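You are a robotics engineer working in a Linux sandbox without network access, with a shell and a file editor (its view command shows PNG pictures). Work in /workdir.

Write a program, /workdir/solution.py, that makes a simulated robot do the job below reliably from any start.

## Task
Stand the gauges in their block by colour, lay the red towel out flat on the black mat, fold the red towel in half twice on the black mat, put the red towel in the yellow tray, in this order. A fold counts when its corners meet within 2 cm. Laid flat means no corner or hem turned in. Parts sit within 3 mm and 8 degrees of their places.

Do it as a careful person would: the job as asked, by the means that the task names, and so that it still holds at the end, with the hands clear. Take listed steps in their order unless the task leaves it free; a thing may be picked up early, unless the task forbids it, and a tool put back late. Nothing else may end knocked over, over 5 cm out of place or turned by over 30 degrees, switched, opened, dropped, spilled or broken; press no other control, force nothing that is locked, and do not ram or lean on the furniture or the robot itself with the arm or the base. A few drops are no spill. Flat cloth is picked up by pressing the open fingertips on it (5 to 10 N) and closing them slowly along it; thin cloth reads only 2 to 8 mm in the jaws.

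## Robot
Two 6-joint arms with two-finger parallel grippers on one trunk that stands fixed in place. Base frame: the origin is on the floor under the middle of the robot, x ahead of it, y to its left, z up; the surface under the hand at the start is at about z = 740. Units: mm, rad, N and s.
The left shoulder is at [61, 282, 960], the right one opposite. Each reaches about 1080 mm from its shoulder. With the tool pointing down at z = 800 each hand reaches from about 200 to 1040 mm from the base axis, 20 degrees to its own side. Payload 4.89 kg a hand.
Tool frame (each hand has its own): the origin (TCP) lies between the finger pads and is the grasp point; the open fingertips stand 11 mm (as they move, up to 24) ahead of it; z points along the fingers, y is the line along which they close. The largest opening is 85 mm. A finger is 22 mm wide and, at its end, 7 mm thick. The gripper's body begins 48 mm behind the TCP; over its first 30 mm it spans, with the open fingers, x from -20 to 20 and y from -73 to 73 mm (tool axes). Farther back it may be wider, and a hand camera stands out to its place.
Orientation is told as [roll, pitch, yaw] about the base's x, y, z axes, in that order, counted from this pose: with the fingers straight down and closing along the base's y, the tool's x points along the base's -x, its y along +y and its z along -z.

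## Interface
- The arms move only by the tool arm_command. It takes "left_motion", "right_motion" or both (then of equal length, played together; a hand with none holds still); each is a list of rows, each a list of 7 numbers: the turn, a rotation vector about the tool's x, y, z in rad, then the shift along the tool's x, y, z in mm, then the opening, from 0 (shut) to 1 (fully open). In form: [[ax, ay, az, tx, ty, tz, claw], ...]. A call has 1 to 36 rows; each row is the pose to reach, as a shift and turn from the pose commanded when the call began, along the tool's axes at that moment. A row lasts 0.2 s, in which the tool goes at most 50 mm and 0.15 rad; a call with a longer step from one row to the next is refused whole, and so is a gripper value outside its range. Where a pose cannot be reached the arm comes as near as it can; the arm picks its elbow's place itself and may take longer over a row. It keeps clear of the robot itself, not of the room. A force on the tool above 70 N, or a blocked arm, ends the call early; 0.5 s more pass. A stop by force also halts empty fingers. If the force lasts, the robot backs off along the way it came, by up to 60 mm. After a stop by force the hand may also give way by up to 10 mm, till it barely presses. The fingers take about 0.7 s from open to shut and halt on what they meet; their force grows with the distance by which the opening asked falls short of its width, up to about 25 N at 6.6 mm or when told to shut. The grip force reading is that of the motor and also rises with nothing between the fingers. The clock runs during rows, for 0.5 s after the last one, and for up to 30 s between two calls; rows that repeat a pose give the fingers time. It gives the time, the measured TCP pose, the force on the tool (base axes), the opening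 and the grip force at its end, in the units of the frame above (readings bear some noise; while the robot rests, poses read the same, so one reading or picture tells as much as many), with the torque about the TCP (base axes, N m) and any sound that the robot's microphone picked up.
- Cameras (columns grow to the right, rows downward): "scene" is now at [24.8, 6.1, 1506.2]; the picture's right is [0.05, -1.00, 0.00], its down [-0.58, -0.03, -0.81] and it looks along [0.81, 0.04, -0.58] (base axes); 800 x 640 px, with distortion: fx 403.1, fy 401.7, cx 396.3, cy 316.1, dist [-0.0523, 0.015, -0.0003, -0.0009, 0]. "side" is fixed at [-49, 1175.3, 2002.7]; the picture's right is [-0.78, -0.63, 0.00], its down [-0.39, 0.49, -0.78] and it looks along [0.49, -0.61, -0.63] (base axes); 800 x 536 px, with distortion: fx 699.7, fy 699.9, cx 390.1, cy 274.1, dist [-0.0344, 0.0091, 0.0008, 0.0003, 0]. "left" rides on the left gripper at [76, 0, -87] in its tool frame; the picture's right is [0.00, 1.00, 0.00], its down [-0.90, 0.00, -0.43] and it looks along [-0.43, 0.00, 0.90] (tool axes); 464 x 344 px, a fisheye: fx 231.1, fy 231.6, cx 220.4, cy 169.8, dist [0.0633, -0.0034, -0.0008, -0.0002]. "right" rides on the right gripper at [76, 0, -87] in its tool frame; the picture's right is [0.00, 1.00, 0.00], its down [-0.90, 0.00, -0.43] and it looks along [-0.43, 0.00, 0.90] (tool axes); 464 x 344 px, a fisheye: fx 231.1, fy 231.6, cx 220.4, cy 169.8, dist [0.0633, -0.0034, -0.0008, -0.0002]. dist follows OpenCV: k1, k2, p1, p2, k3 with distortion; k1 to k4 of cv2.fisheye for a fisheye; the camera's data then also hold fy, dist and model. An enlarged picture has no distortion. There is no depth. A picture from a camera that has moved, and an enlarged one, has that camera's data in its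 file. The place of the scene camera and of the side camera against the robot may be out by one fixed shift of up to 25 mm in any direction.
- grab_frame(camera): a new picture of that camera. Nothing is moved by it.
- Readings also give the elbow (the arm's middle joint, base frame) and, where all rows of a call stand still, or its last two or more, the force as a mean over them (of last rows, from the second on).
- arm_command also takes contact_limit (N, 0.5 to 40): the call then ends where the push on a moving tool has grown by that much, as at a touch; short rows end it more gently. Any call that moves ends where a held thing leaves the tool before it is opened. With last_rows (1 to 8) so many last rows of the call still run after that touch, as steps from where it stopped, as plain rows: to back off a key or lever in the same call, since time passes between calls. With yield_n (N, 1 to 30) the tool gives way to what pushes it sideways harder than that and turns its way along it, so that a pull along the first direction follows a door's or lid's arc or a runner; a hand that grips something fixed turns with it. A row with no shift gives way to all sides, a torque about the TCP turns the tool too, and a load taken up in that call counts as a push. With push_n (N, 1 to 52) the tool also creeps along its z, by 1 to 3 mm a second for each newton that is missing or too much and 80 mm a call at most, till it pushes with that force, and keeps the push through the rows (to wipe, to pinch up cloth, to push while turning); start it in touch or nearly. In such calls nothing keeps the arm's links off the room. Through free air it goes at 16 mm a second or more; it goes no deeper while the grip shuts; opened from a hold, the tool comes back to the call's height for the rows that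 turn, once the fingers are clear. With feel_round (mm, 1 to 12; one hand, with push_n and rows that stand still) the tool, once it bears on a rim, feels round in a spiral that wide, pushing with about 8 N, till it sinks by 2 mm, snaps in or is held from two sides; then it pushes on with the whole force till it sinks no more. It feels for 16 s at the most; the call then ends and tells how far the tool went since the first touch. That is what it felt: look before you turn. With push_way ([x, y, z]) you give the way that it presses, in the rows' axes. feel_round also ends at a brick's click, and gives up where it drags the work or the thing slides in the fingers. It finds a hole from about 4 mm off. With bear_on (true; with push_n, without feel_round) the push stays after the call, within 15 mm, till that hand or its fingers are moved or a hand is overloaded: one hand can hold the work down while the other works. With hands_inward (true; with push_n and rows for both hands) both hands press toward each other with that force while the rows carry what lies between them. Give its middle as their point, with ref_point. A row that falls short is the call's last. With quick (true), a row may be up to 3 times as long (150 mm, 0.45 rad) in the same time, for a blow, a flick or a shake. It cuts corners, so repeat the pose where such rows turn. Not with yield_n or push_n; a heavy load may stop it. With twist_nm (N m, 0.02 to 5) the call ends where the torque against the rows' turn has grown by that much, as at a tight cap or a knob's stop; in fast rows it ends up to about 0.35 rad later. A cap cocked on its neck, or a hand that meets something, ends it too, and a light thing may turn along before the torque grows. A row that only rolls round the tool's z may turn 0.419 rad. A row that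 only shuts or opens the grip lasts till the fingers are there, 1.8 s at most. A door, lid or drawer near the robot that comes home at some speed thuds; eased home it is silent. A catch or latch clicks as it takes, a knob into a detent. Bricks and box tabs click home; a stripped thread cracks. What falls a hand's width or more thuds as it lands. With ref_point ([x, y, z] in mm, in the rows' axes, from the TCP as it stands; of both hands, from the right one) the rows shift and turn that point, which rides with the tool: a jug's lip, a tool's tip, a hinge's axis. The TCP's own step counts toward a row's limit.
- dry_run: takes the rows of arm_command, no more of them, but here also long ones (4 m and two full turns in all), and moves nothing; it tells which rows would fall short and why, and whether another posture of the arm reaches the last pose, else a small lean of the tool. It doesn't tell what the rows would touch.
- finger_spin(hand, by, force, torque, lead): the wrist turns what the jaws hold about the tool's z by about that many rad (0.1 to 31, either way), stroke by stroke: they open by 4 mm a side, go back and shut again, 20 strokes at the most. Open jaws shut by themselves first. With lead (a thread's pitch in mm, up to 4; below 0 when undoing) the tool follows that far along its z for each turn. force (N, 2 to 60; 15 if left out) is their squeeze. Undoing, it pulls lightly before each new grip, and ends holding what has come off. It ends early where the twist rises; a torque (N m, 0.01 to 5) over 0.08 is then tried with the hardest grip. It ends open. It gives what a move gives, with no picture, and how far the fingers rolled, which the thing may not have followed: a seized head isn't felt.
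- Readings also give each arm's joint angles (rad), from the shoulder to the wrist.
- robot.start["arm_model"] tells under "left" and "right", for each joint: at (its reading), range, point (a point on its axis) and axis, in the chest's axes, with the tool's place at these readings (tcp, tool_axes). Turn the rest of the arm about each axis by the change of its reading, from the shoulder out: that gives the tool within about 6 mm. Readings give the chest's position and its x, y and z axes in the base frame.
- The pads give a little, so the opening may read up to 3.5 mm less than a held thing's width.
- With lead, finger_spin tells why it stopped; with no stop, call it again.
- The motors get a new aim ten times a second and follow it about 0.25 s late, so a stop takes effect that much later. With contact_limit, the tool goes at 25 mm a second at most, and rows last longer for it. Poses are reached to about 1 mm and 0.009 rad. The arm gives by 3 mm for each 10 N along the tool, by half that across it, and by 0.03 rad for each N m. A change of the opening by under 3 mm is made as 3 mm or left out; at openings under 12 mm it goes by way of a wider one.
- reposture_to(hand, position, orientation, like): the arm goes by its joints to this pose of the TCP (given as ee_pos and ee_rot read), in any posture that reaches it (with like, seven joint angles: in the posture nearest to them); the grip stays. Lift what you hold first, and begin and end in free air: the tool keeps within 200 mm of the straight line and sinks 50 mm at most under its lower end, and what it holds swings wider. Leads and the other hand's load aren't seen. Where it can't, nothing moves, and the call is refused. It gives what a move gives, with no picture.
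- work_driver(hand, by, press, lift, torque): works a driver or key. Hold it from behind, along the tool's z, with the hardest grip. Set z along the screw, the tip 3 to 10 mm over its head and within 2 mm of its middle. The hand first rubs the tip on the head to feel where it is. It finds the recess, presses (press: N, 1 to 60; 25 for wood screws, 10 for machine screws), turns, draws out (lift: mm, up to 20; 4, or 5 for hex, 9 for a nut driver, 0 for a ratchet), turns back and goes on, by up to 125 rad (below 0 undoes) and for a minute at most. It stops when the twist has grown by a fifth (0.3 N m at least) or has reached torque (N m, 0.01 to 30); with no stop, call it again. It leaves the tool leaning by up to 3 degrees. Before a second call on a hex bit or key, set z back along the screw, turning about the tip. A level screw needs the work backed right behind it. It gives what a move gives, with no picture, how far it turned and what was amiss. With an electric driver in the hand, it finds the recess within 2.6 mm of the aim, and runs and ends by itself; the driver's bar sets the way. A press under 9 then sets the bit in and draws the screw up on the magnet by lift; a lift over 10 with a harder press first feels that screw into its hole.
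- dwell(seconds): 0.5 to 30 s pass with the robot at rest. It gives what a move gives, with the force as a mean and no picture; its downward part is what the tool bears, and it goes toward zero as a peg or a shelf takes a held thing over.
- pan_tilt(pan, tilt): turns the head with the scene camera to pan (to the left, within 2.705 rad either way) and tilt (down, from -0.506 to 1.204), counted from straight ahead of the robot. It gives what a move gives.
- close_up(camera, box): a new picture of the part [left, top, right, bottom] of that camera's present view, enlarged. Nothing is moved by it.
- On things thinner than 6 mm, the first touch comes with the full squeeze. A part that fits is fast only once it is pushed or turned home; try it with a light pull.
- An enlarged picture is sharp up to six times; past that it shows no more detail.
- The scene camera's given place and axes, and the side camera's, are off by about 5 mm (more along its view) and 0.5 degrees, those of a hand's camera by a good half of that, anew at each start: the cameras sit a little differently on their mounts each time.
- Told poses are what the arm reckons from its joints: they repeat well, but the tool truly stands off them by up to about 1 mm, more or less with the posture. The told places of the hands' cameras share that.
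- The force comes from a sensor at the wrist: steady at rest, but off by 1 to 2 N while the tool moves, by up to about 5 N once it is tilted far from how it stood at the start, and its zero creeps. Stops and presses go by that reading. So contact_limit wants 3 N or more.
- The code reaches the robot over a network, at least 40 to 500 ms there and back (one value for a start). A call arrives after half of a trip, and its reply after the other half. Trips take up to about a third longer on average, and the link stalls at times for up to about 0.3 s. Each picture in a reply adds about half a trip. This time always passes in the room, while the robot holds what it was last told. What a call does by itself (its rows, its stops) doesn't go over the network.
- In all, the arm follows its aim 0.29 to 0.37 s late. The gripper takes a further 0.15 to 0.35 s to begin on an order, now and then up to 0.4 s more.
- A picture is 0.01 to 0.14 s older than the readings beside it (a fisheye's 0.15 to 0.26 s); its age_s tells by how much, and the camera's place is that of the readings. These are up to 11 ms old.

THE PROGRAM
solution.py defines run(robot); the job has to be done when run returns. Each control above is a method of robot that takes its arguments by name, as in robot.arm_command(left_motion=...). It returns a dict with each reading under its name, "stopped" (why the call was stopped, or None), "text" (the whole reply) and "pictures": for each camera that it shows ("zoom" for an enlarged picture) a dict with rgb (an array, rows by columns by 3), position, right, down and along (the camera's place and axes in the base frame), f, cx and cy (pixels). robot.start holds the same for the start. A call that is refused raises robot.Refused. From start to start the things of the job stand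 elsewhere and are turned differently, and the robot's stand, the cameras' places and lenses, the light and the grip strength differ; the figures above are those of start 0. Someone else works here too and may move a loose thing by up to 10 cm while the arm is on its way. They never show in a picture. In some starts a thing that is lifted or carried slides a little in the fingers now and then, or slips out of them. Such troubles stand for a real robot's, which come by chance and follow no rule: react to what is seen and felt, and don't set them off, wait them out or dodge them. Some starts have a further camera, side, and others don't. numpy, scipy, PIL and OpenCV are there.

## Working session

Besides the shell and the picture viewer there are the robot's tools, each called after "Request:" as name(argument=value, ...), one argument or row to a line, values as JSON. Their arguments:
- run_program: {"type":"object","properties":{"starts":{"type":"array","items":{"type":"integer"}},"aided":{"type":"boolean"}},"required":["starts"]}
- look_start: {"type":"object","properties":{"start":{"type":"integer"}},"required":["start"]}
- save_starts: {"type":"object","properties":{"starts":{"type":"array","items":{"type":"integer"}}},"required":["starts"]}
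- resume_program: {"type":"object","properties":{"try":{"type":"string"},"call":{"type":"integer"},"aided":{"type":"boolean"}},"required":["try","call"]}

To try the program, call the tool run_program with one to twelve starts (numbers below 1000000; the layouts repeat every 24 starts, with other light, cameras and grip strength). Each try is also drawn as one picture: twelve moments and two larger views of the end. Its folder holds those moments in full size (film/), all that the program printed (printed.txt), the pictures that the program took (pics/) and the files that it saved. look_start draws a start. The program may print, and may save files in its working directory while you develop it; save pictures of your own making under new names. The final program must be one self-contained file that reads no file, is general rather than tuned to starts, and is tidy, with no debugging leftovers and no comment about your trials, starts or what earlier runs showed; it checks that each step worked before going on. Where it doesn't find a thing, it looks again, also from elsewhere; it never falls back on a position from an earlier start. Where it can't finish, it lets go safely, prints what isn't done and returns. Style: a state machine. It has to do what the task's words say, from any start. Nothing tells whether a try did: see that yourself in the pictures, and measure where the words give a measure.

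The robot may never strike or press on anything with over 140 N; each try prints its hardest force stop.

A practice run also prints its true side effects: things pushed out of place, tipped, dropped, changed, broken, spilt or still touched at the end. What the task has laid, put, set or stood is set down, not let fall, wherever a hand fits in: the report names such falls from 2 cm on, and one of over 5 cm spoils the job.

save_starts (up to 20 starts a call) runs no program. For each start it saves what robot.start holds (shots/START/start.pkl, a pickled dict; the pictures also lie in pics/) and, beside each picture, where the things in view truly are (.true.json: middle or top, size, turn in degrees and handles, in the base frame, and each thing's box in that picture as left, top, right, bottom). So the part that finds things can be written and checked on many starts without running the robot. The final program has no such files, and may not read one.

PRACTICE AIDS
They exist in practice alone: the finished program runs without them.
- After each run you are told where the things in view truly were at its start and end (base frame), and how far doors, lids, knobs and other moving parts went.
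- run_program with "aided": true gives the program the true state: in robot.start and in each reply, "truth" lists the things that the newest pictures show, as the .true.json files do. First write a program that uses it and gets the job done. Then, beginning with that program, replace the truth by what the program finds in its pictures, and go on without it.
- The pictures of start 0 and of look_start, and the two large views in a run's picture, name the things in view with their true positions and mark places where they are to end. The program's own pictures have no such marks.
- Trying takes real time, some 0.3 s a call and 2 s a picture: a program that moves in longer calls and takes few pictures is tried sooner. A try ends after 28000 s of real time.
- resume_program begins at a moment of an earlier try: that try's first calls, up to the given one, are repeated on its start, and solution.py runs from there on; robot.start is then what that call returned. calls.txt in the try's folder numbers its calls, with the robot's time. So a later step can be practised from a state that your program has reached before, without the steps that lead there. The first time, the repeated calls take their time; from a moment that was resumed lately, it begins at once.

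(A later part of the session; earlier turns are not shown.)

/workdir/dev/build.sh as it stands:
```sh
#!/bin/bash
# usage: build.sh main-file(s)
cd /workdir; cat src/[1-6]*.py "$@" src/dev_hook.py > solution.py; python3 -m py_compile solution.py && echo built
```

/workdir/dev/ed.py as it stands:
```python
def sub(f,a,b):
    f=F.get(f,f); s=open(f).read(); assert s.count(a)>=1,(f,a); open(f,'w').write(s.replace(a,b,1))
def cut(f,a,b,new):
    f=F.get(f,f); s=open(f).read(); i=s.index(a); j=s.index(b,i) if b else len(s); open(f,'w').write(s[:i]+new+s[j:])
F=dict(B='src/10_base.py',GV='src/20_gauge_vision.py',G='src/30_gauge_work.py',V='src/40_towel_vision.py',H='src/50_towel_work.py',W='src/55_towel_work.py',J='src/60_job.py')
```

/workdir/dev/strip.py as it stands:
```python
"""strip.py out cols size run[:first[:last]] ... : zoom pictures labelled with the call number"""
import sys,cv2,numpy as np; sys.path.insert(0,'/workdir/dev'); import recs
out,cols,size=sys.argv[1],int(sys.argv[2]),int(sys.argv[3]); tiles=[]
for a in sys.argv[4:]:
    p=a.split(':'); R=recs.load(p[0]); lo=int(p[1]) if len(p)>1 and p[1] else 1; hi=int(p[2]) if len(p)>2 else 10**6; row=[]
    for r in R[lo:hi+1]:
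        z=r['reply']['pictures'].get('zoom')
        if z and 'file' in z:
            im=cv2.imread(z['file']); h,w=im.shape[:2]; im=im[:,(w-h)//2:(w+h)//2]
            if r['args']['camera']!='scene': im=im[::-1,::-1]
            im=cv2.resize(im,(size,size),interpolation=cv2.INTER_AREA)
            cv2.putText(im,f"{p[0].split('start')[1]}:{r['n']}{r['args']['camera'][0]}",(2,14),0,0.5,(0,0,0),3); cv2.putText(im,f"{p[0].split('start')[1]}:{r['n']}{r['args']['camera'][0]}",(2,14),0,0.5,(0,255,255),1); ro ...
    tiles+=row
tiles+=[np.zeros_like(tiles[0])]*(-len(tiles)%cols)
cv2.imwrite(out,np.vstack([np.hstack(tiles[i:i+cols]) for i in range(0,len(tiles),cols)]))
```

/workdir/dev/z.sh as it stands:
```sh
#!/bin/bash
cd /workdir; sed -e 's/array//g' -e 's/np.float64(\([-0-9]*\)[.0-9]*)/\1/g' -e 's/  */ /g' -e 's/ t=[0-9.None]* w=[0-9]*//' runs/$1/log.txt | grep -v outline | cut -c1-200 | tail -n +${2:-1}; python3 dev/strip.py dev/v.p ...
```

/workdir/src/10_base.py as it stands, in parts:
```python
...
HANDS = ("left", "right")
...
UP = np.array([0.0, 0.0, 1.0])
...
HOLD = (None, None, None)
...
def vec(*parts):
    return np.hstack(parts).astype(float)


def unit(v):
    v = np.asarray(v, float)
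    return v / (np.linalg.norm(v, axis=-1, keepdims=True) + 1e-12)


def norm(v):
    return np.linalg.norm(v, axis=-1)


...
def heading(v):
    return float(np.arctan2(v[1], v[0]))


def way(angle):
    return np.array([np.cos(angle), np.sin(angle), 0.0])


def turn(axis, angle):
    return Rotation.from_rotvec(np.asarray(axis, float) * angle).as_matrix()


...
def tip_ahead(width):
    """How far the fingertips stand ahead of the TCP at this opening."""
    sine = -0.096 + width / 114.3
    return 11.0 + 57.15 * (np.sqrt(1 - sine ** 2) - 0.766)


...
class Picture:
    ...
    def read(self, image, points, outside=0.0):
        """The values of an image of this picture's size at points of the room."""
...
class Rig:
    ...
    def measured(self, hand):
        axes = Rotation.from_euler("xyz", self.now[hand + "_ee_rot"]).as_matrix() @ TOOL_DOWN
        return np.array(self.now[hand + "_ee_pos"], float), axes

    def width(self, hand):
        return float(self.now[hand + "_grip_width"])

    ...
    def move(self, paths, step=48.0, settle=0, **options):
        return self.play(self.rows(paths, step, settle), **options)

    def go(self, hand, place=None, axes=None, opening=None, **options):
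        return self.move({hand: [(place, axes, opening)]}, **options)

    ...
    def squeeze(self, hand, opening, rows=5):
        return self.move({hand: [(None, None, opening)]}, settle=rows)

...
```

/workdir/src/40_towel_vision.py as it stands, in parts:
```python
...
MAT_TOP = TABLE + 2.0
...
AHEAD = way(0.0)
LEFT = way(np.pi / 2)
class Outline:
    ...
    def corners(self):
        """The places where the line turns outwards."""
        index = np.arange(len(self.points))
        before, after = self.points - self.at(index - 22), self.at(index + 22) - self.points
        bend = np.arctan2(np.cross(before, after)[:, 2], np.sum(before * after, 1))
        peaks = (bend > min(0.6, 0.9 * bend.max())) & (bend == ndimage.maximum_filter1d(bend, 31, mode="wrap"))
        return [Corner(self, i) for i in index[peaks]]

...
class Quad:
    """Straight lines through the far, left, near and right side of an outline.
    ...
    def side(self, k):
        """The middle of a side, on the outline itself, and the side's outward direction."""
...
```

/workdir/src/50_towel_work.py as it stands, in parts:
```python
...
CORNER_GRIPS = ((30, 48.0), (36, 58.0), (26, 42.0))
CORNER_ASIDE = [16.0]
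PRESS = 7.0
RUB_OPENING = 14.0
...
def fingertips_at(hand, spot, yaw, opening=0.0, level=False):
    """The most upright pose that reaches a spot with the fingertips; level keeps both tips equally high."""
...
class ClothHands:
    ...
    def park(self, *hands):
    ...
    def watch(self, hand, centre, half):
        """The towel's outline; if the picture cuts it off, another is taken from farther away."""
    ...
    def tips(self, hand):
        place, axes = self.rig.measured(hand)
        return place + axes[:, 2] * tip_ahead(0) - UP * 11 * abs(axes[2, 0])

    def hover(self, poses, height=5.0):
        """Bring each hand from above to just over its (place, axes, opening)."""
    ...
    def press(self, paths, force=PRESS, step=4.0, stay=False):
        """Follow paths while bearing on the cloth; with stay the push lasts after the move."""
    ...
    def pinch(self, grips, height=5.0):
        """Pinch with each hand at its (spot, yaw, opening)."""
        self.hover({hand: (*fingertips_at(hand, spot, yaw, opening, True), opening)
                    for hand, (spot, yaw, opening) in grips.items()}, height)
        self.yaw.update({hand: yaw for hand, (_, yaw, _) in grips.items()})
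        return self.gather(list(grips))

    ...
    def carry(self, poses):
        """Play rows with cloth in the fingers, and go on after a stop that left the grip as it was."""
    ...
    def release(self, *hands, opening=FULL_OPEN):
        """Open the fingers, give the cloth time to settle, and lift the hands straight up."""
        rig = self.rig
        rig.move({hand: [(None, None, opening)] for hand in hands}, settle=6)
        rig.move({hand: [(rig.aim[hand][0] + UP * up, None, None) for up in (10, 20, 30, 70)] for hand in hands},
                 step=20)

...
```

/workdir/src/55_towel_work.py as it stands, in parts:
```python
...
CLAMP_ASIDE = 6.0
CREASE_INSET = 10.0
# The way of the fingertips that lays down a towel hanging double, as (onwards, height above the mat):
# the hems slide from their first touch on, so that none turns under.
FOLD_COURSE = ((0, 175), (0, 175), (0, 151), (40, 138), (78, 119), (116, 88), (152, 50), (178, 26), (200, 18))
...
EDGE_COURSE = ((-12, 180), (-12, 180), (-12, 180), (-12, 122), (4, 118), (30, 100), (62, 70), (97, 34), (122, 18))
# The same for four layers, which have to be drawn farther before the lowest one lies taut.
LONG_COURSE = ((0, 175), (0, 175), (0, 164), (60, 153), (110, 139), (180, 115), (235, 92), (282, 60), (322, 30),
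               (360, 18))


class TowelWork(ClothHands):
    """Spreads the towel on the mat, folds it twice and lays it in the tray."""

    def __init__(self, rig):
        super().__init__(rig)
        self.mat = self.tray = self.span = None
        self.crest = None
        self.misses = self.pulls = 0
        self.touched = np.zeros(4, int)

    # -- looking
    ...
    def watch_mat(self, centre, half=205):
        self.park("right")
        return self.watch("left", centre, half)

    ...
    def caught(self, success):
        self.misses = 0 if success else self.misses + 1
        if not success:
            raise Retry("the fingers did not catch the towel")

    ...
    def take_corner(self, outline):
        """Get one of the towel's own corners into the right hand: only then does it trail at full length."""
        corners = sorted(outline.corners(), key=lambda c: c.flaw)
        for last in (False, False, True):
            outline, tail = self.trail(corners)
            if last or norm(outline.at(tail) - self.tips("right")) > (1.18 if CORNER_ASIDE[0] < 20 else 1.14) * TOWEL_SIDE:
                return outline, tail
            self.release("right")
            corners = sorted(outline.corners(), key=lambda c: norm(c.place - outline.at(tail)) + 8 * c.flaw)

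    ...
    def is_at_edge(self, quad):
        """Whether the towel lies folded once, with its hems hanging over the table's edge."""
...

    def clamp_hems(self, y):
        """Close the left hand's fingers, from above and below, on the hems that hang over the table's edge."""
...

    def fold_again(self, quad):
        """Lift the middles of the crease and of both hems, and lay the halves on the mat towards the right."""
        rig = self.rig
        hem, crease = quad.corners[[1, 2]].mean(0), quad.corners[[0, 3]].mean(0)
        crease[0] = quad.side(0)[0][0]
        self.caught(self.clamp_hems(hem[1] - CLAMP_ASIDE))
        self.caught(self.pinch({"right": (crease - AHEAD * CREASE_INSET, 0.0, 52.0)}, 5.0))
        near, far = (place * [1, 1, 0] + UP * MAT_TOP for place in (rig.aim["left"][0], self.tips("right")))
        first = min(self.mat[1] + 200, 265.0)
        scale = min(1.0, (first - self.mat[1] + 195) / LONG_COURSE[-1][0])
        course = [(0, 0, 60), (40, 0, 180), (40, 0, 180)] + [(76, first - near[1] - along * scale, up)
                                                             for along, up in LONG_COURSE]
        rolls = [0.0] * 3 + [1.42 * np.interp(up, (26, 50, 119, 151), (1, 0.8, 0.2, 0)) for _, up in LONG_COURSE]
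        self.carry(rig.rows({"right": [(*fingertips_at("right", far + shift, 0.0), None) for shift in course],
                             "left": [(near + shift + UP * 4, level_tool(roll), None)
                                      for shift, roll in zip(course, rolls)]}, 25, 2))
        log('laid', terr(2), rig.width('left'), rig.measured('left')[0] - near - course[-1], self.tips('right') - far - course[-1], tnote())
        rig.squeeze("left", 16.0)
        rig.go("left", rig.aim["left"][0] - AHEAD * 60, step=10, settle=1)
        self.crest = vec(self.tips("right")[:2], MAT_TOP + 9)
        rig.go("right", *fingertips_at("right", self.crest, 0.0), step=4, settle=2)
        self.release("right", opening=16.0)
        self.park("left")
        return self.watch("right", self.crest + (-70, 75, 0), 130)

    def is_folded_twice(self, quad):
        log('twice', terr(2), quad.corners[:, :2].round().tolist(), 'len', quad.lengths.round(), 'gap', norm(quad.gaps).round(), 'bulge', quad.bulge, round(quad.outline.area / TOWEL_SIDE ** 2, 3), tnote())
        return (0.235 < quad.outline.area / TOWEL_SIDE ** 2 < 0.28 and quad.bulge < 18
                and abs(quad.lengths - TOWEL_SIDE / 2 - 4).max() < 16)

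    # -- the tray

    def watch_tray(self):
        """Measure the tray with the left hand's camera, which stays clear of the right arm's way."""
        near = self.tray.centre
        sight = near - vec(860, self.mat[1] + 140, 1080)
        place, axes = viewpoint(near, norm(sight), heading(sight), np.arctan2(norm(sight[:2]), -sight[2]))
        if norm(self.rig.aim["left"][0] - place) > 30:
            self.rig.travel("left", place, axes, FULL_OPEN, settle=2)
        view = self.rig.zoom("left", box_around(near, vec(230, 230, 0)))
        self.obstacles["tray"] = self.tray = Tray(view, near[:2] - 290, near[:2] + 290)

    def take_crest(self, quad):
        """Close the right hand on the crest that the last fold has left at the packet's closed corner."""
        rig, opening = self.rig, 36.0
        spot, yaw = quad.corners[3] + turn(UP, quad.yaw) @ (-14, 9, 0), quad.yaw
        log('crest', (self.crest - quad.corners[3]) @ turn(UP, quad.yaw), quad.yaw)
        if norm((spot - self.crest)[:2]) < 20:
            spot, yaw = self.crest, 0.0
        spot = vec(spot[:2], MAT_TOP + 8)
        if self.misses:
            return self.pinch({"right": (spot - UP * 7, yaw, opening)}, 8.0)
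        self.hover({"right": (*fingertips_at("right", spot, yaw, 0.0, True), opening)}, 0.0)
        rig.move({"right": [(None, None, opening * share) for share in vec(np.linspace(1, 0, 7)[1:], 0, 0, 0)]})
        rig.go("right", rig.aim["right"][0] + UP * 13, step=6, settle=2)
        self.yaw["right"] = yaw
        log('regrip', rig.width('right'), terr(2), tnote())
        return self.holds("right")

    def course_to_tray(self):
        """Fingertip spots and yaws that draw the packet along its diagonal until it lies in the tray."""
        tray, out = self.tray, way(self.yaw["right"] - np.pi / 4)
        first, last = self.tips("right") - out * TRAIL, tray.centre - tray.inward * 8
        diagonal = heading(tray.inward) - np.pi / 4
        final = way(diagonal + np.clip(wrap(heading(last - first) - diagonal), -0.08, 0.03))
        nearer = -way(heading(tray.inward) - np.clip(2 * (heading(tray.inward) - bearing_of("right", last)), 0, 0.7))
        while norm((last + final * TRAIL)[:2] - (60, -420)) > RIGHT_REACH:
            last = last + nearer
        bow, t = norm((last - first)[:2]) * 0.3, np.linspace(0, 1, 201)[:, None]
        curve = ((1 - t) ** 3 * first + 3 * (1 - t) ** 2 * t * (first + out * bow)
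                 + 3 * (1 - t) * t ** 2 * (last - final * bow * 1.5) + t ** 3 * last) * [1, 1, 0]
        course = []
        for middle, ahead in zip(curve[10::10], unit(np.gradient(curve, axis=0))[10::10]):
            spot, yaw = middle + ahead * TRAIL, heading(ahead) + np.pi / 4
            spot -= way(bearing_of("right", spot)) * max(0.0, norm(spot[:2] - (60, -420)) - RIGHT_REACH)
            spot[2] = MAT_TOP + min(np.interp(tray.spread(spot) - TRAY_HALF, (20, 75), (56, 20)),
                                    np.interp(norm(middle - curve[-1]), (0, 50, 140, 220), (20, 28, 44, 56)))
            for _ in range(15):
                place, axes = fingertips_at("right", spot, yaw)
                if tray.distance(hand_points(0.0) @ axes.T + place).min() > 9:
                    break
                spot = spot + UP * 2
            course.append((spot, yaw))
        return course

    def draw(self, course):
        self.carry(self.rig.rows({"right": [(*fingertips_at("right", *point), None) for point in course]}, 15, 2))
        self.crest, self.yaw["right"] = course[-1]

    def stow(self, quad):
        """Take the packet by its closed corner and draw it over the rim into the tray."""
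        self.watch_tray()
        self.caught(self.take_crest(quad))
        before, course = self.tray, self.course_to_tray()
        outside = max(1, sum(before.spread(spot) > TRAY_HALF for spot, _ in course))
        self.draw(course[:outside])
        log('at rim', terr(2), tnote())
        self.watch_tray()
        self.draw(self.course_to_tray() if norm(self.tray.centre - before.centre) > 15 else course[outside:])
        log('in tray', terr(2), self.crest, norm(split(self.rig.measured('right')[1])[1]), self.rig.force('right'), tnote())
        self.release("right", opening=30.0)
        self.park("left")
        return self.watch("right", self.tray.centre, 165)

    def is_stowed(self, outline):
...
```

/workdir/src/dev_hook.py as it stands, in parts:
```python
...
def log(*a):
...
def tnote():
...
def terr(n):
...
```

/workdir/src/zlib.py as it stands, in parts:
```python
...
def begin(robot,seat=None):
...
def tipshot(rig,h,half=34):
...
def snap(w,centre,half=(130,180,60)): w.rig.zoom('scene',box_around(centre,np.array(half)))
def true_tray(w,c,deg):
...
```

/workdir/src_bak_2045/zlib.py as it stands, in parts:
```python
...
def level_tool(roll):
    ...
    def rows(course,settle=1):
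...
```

```bash
cd /workdir && grep -h -E "crest|regrip|in tray|stowed|twice" runs/038_start*/log.txt | sed -e 's/  */ /g' -e 's/ t=[0-9.None]* w=[0-9]*//' | cut -c1-170 | head -60
```

```text
[126] twice ERR2=27 [[799.0, -31.0], [635.0, -49.0], [666.0, -219.0], [832.0, -189.0]] len [161.,166.,172.,169.] gap [ 6., 9., 0.,17.] bulge 11.97 0.26 | [[646,-56,744],[
[128] crest [-18.13, 16.37, 8. ] 0.17
[131] regrip 2.40 ERR2=27 | [[647,-56,745],[642,-72,756],[650,-47,751],[648,-56,749]] 0.25
[134] in tray ERR2=36 [1130.73,-457.65, 762. ] 0.80 [-0.3, 0.4,-0.7] | [[967,-365,783],[985,-359,768],[986,-339,766],[988,-353,776]] 0.24
[139] stowed ERR2=36 117.52 len [152.,147.,164.,167.] gap [ 4.,16.,12., 6.] bulge 11.69 0.23
[101] twice ERR2=23 [[817.0, 94.0], [631.0, 74.0], [654.0, -94.0], [817.0, -76.0]] len [170.,187.,170.,165.] gap [21., 4., 2., 7.] bulge 15.11 0.28 | [[633,66,749],[654,7
[165] twice ERR2=26 [[804.0, 90.0], [631.0, 75.0], [660.0, -101.0], [821.0, -83.0]] len [174.,174.,179.,162.] gap [2.,9.,0.,3.] bulge 7.45 0.28 | [[643,64,743],[644,64,74
[167] crest [-10.27, 25.72, 8. ] 0.12
[170] regrip 3.20 ERR2=26 | [[643,64,743],[644,64,745],[640,74,745],[634,49,746]] 0.26
[173] in tray ERR2=25 [1124.91,-302.71, 770. ] 0.80 [-2.2,-0.1, 0.2] | [[940,-255,762],[940,-252,762],[935,-244,763],[941,-266,774]] 0.24
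[178] stowed ERR2=26 112.10 len [164.,156.,189.,148.] gap [1.,3.,0.,1.] bulge 12.30 0.24
[119] twice ERR2=28 [[812.0, 24.0], [643.0, 13.0], [666.0, -159.0], [837.0, -142.0]] len [168.,169.,173.,172.] gap [ 1.,11., 1.,14.] bulge 9.99 0.27 | [[652,2,743],[641,-
[121] crest [-25.11, 15.97, 8. ] 0.12
[124] regrip 2.00 ERR2=29 | [[652,1,743],[652,-17,752],[661,10,746],[653,0,746]] 0.24
[127] in tray ERR2=26 [1131.59,-442.79, 762. ] 0.80 [ 0.9, 1.5,-0.8] | [[984,-301,745],[992,-317,752],[999,-292,748],[985,-300,749]] 0.26
[132] stowed ERR2=26 109.94 len [150.,180.,174.,170.] gap [ 4.,11., 4., 8.] bulge 8.17 0.26
[99] twice ERR2=18 [[818.0, 23.0], [643.0, 6.0], [659.0, -161.0], [825.0, -149.0]] len [173.,177.,168.,166.] gap [11., 3., 4., 8.] bulge 9.37 0.27 | [[643,0,746],[641,8,7
[101] crest [-11.3 , 24.86, 8. ] 0.08
[104] regrip 2.70 ERR2=14 | [[651,0,747],[650,8,744],[661,10,744],[657,9,743]] 0.25
[107] in tray ERR2=14 [1116.48,-465.66, 762. ] 0.68 [-0.9, 0.8, 2.6] | [[1015,-301,749],[1016,-295,748],[1028,-298,746],[1025,-298,745]] 0.24
[112] stowed ERR2=13 104.12 len [156.,166.,164.,169.] gap [1.,2.,3.,5.] bulge 6.11 0.25
[140] twice ERR2=29 [[810.0, 90.0], [622.0, 80.0], [649.0, -95.0], [816.0, -83.0]] len [173.,188.,177.,167.] gap [ 9.,15., 1., 6.] bulge 12.17 0.29 | [[630,52,748],[650,7
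[138] twice ERR2=32 [[806.0, -73.0], [635.0, -88.0], [662.0, -259.0], [829.0, -241.0]] len [170.,171.,173.,168.] gap [ 1.,10., 1.,13.] bulge 8.24 0.27 | [[647,-89,746],[6
[140] crest [-17.29, 20.08, 8. ] 0.12
[143] regrip 2.40 ERR2=33 | [[652,-91,750],[653,-122,760],[646,-96,743],[650,-99,748]] 0.24
[146] in tray ERR2=34 [1110.2 ,-546.75, 762. ] 0.67 [-1. ,-0.2, 0.8] | [[962,-410,752],[961,-442,762],[948,-415,746],[952,-417,752]] 0.25
[151] stowed ERR2=34 112.52 len [157.,178.,179.,159.] gap [7.,7.,9.,2.] bulge 6.28 0.26
[257] twice ERR2=28 [[818.0, -73.0], [643.0, -81.0], [652.0, -252.0], [815.0, -246.0]] len [173.,175.,171.,163.] gap [5.,6.,1.,3.] bulge 4.67 0.27 | [[647,-88,750],[659,-
[259] crest [-8.26,19.01, 8. ] 0.05
[262] regrip 2.90 ERR2=28 | [[649,-88,753],[661,-99,745],[677,-85,749],[653,-89,743]] 0.25
[265] in tray ERR2=27 [1110.91,-545.71, 762. ] 0.68 [-1.1,-0.1, 0.4] | [[985,-390,751],[987,-396,745],[1011,-384,745],[989,-384,745]] 0.26
[270] stowed ERR2=27 103.56 len [165.,172.,168.,164.] gap [2.,3.,5.,0.] bulge 8.68 0.26
[90] twice ERR2=10 [[811.0, 26.0], [644.0, 14.0], [658.0, -156.0], [824.0, -142.0]] len [168.,167.,170.,166.] gap [3.,2.,2.,7.] bulge 4.99 0.26 | [[650,5,745],[644,9,749]
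[92] crest [-13.54, 20.13, 8. ] 0.09
[95] regrip 2.90 ERR2=9 | [[650,5,746],[648,9,751],[652,1,749],[651,4,744]] 0.25
[98] in tray ERR2=12 [1130.98,-402.24, 762. ] 0.80 [ 0.5, 1.8,-1.7] | [[951,-327,749],[954,-320,753],[958,-330,752],[948,-328,747]] 0.25
[103] stowed ERR2=12 100.74 len [164.,165.,165.,159.] gap [5.,4.,2.,0.] bulge 4.50 0.25
[210] twice ERR2=28 [[812.0, 25.0], [637.0, 14.0], [657.0, -154.0], [818.0, -148.0]] len [173.,175.,169.,162.] gap [8.,6.,1.,3.] bulge 6.50 0.27 | [[653,10,743],[641,-11,
[212] crest [-7.27,22.93, 8. ] 0.07
[215] regrip 2.30 ERR2=28 | [[653,10,743],[641,-11,758],[643,10,752],[655,9,747]] 0.25
[218] in tray ERR2=21 [1131.08,-401.75, 762. ] 0.80 [ 0.1, 2.3,-1.1] | [[943,-357,745],[943,-372,760],[935,-357,755],[944,-354,750]] 0.25
[223] stowed ERR2=21 106.85 len [166.,164.,170.,162.] gap [2.,4.,5.,2.] bulge 3.41 0.26
[136] twice ERR2=28 [[814.0, 15.0], [628.0, 6.0], [651.0, -172.0], [821.0, -150.0]] len [164.,186.,179.,171.] gap [13.,17., 2.,11.] bulge 13.83 0.28 | [[657,-2,745],[650,
[102] twice ERR2=31 [[806.0, 23.0], [614.0, 0.0], [652.0, -175.0], [818.0, -152.0]] len [175.,194.,180.,168.] gap [13.,15., 1., 6.] bulge 12.62 0.29 | [[627,-24,751],[645
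```

```bash
cd /workdir
python3 - <<'E'
exec(open('dev/ed.py').read())
cut('W','# The same for four layers','\n\nclass TowelWork','''# The same for four layers, which have to be drawn farther before the lowest one lies taut.
LONG_COURSE = ((0, 175), (0, 175), (0, 151), (60, 132), (150, 112), (200, 92), (250, 60), (290, 30), (330, 18))
''')
cut('W','    def fold_again(self, quad):','    def is_folded_twice','''    def fold_again(self, quad):
        """Lift the middles of the crease and of both hems, and lay the halves on the mat towards the right."""
        rig = self.rig
        hem, crease = quad.corners[[1, 2]].mean(0), quad.corners[[0, 3]].mean(0)
        crease[0] = quad.side(0)[0][0]
        self.caught(self.clamp_hems(hem[1] - CLAMP_ASIDE))
        self.caught(self.pinch({"right": (crease - AHEAD * CREASE_INSET, 0.0, 52.0)}, 5.0))
        near, far = (place * [1, 1, 0] + UP * MAT_TOP for place in (rig.aim["left"][0], self.tips("right")))
        first = min(self.mat[1] + 190, 255.0)
        scale = min(1.0, (first - self.mat[1] + 195) / LONG_COURSE[-1][0])
        course = [((0, 0, 60), 0, 0), ((40, 0, 180), 0, 0), ((40, 0, 180), 0, 0)]
        course += [((80, first - near[1] - along * scale, up), np.interp(up, (26, 50, 119, 151), (1.42, 1.14, 0.28, 0)),
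                    np.interp(up, (30, 120), (0.25, 0))) for along, up in LONG_COURSE]
        paths = {hand: [] for hand in HANDS}
        for shift, roll, pitch in course:
            axes = turn(LEFT, pitch) @ level_tool(roll)
            paths["left"].append((near + shift + UP * 4 + (AHEAD - axes[:, 2]) * tip_ahead(0), axes, None))
            paths["right"].append((*fingertips_at("right", far + shift, 0.0), None))
        self.carry(rig.rows(paths, 25, 2))
        log('laid', terr(2), rig.width('left'), rig.measured('left')[0] - near - course[-1][0], self.tips('right') - far - course[-1][0], tnote())
        closed = vec(self.tips("right")[:2], MAT_TOP + 9)
        rig.go("right", *fingertips_at("right", closed, 0.0), step=4, settle=2)
        self.release("right", opening=16.0)
        self.even_layers()
        return self.watch("right", closed + (-70, 75, 0), 130)

    def even_layers(self):
        """Stroke the uppermost layer, which the fold has drawn short, away from the clamp; then let go."""
        rig = self.rig
        start = vec(rig.aim["left"][0][:2] + (18, 58), MAT_TOP)
        self.hover({"right": (*fingertips_at("right", start, 0.0, RUB_OPENING, True), RUB_OPENING)}, 8.0)
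        self.press({"right": [HOLD] * 6 + [(rig.aim["right"][0] + LEFT * 46, None, None), HOLD]}, 4.0, 6.0, stay=True)
        log('stroked', terr(2), tnote())
        rig.squeeze("left", 16.0)
        rig.go("left", rig.aim["left"][0] - AHEAD * 50 + UP * 8, step=8, settle=1)
        log('unclamped', terr(2), tnote())
        rig.aim["right"] = (rig.measured("right")[0], rig.aim["right"][1])
        rig.move({"right": [(rig.aim["right"][0] + UP * up, None, None) for up in (15, 90)]}, step=20)
        self.park("left")

''')
cut('W','    def take_crest(self, quad):','    def course_to_tray','''    def take_packet(self, quad):
        """Pinch the packet's closed corner across the diagonal, which catches all layers and shifts none."""
        out = unit(quad.corners[3] - quad.corners[1])
        inset, opening = PACKET_GRIPS[self.misses % len(PACKET_GRIPS)]
        corner = quad.corners[3] - quad.gaps[3] / 2
        held = self.pinch({"right": (vec((corner - out * inset)[:2], MAT_TOP), heading(out), opening)}, 9.0)
        log('regrip', self.rig.width('right'), terr(2), tnote())
        return held

''')
sub('W','CREASE_INSET = 10.0\n','CREASE_INSET = 10.0\nPACKET_GRIPS = ((24, 56.0), (30, 62.0))\n')
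sub('W','way(self.yaw["right"] - np.pi / 4)','way(self.yaw["right"])')
sub('W','heading(ahead) + np.pi / 4\n','heading(ahead)\n')
sub('W','self.caught(self.take_crest(quad))','self.caught(self.take_packet(quad))')
sub('W','        self.crest, self.yaw["right"] = course[-1]\n','        self.yaw["right"] = course[-1][1]\n')
sub('W','        self.crest = None\n','')
sub('W',"terr(2), self.crest, norm(split","terr(2), self.tips('right'), norm(split")
sub('W','TOWEL_SIDE ** 2 < 0.28 and','TOWEL_SIDE ** 2 < 0.295 and')
sub('W','(1.18 if CORNER_ASIDE[0] < 20 else 1.14)','1.18')
sub('H','CORNER_ASIDE = [16.0]','CORNER_ASIDE = 16.0')
sub('H','CORNER_ASIDE[0]','CORNER_ASIDE')
E
cat > src/z5.py <<'E'
def run(robot):
    rig,w=begin(robot,SEAT); quad=Quad(w.watch_mat(vec(670,30),160)); w.is_at_edge(quad)
    q=Quad(w.fold_again(quad)); w.is_folded_twice(q)
    true_tray(w,(1048,-356),-69)
    tp=w.take_packet
    def take(q):
        r=tp(q); tipshot(rig,'right',60); snap(w,w.tips('right')+(-60,60,0),(130,130,30)); return r
    w.take_packet=take
    w.is_stowed(w.stow(q))
SEAT=[ 1.08,-0.3 , 1.52, 0.22, 0.01,-0.07]
E
dev/build.sh src/zlib.py src/z5.py; cat dev/k1.py | head -30
```

```text
built
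import sys,json,glob,numpy as np; sys.path[:0]=['/workdir']
import solution as S
from solution import *
for s in range(24):
    th={}
    for f in glob.glob(f'shots/{s}/**/*.true.json',recursive=True):
        t=json.load(open(f)); t=t.get('things',t) if isinstance(t,dict) else t
        for x in t: th[x['name']]=x
    m=np.array(th['black mat']['top']); tr=th['towel tray']
    w=TowelWork.__new__(TowelWork); w.mat=m; t=Tray.__new__(Tray); t.centre=vec(tr['top'][:2],MAT_TOP); t.inward=way(np.radians(tr['yaw']+90)); w.tray=t
    first=min(m[1]+200,265); y=max(first-360,m[1]-195); w.tips=lambda h: vec(812,y,763); w.yaw={'right':0.}
    c=w.course_to_tray(); sp=np.array([p for p,_ in c]); yw=np.degrees([a for _,a in c])
    lean=norm(split(fingertips_at('right',*c[-1])[1])[1]); cen=(sp[-1]-way(c[-1][1]-np.pi/4)*TRAIL-t.centre)@turn(UP,heading(t.inward))
    near=t.centre; sight=near-vec(860,m[1]+140,1080); place,axes=viewpoint(near,norm(sight),heading(sight),np.arctan2(norm(sight[:2]),-sight[2]))
    print(s,tr['yaw']+90,'yaw',yw[[3,7,11,15,19]].round(),'z',(sp[::2,2]-742).round().astype(int),sp[-1,2]-742,'lean',round(lean,2),'off',cen[:2].round(),'L',place.round(),round(spare_reach('left',place,axes)))
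```

Request:
resume_program(
  try="038_start46",
  call=86,
  aided=true,
)

```text
start 46: the program ran to its end; ended at 374 s after 40 calls; force stops 0; side effects: none; picture: runs/042_start46/film.png
truly, at the start (base frame, mm): red pin gauge middle [716.0, 361.0, 750.0], turned -164.0 degrees; orange pin gauge middle [840.0, 319.0, 774.0], turned -90.0 degrees; yellow pin gauge middle [738.0, 278.0, 770.0], turned 155.0 degrees; green pin gauge middle [840.0, 419.0, 774.0], turned -90.0 degrees; blue pin gauge middle [863.0, 491.0, 770.0], turned -4.0 degrees; black pin gauge middle [840.0, 369.0, 774.0], turned -90.0 degrees; red towel middle [737.0, -334.0, 761.0], its own corners [[725.0, -372.0, 741.0], [768.0, -419.0, 764.0], [785.0, -398.0, 760.0], [668.0, -281.0, 755.0]], 23% lying open; black mat top [850.0, 30.0, 742.0], turned -90.0 degrees; towel tray top [1048.0, -356.0, 744.0], turned -69.0 degrees
truly, at the end (base frame, mm): red pin gauge middle [716.0, 361.0, 750.0], turned -164.0 degrees; orange pin gauge middle [840.0, 319.0, 774.0], turned -90.0 degrees; yellow pin gauge middle [738.0, 278.0, 770.0], turned 155.0 degrees; green pin gauge middle [840.0, 419.0, 774.0], turned -90.0 degrees; blue pin gauge middle [863.0, 491.0, 770.0], turned -4.0 degrees; black pin gauge middle [840.0, 369.0, 774.0], turned -90.0 degrees; red towel middle [1068.0, -359.0, 749.0], its own corners [[986.0, -286.0, 754.0], [982.0, -296.0, 745.0], [984.0, -296.0, 747.0], [986.0, -283.0, 750.0]], 25% lying open; black mat top [850.0, 30.0, 742.0], turned -90.0 degrees; towel tray top [1048.0, -356.0, 744.0], turned -69.0 degrees; yellow tray middle [1048.0, -356.0, 755.0], turned -69.0 degrees
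```

```bash
cd /workdir && dev/z.sh 042_start46 2 4 400 | cut -c1-260
```

```text
[9] clamped [571.9, 24.6,742. ] 2.90 [ 3.9,-1.5, 1.8] | [[581,192,738],[582,-132,732],[587,-133,729],[587,194,731]] 0.5
[12] pinched [('right', ([730., 30., 756.]), 2.0)] | [[592,188,747],[595,-130,741],[590,-132,738],[590,194,738]] 0.47
[14] laid ERR2=28 2.90 [ 1.31, 0.2 ,11.4 ] [ 0.13,-0.17,-0.13] | [[633,-2,754],[643,18,744],[643,20,745],[641,24,748]] 0.24
[19] stroked ERR2=12 | [[637,24,751],[643,18,743],[643,20,745],[642,27,746]] 0.25
[21] unclamped ERR2=11 | [[637,24,751],[643,19,743],[643,21,745],[642,28,747]] 0.25
[25] twice ERR2=16 [[802.0, 49.0], [633.0, 34.0], [649.0, -138.0], [820.0, -121.0]] len [171.,170.,172.,171.] gap [6.,2.,0.,3.] bulge 4.88 0.27 | [[640,32,751],[643,19,743],[643,20,745],[641,29,747]] 
[27] tray [1051.76,-364.69] [251.73,291.08] 20.93 True [1048.0, -356.0, 744.0]
[30] pinched [('right', ([ 800., -104., 757.]), 2.9)] | [[645,28,750],[644,16,743],[645,17,744],[645,27,745]] 0.23
[30] regrip 2.90 ERR2=14 | [[645,28,750],[644,16,743],[645,17,744],[645,27,745]] 0.23
[33] at rim ERR2=14 | [[805,-128,752],[800,-137,743],[801,-136,745],[804,-126,746]] 0.22
[34] tray [1056.94,-359.57] [236.36,285.77] 20.75 True [1048.0, -356.0, 744.0]
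[35] in tray ERR2=15 [1130.78,-417.34, 763.14] 0.81 [-0.8, 0.5, 1.3] | [[986,-285,754],[983,-296,745],[984,-296,747],[986,-283,749]] 0.24
[40] stowed ERR2=14 119.83 len [158.,176.,171.,168.] gap [1.,9.,4.,2.] bulge 8.40 0.26
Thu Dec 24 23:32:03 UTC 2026
```

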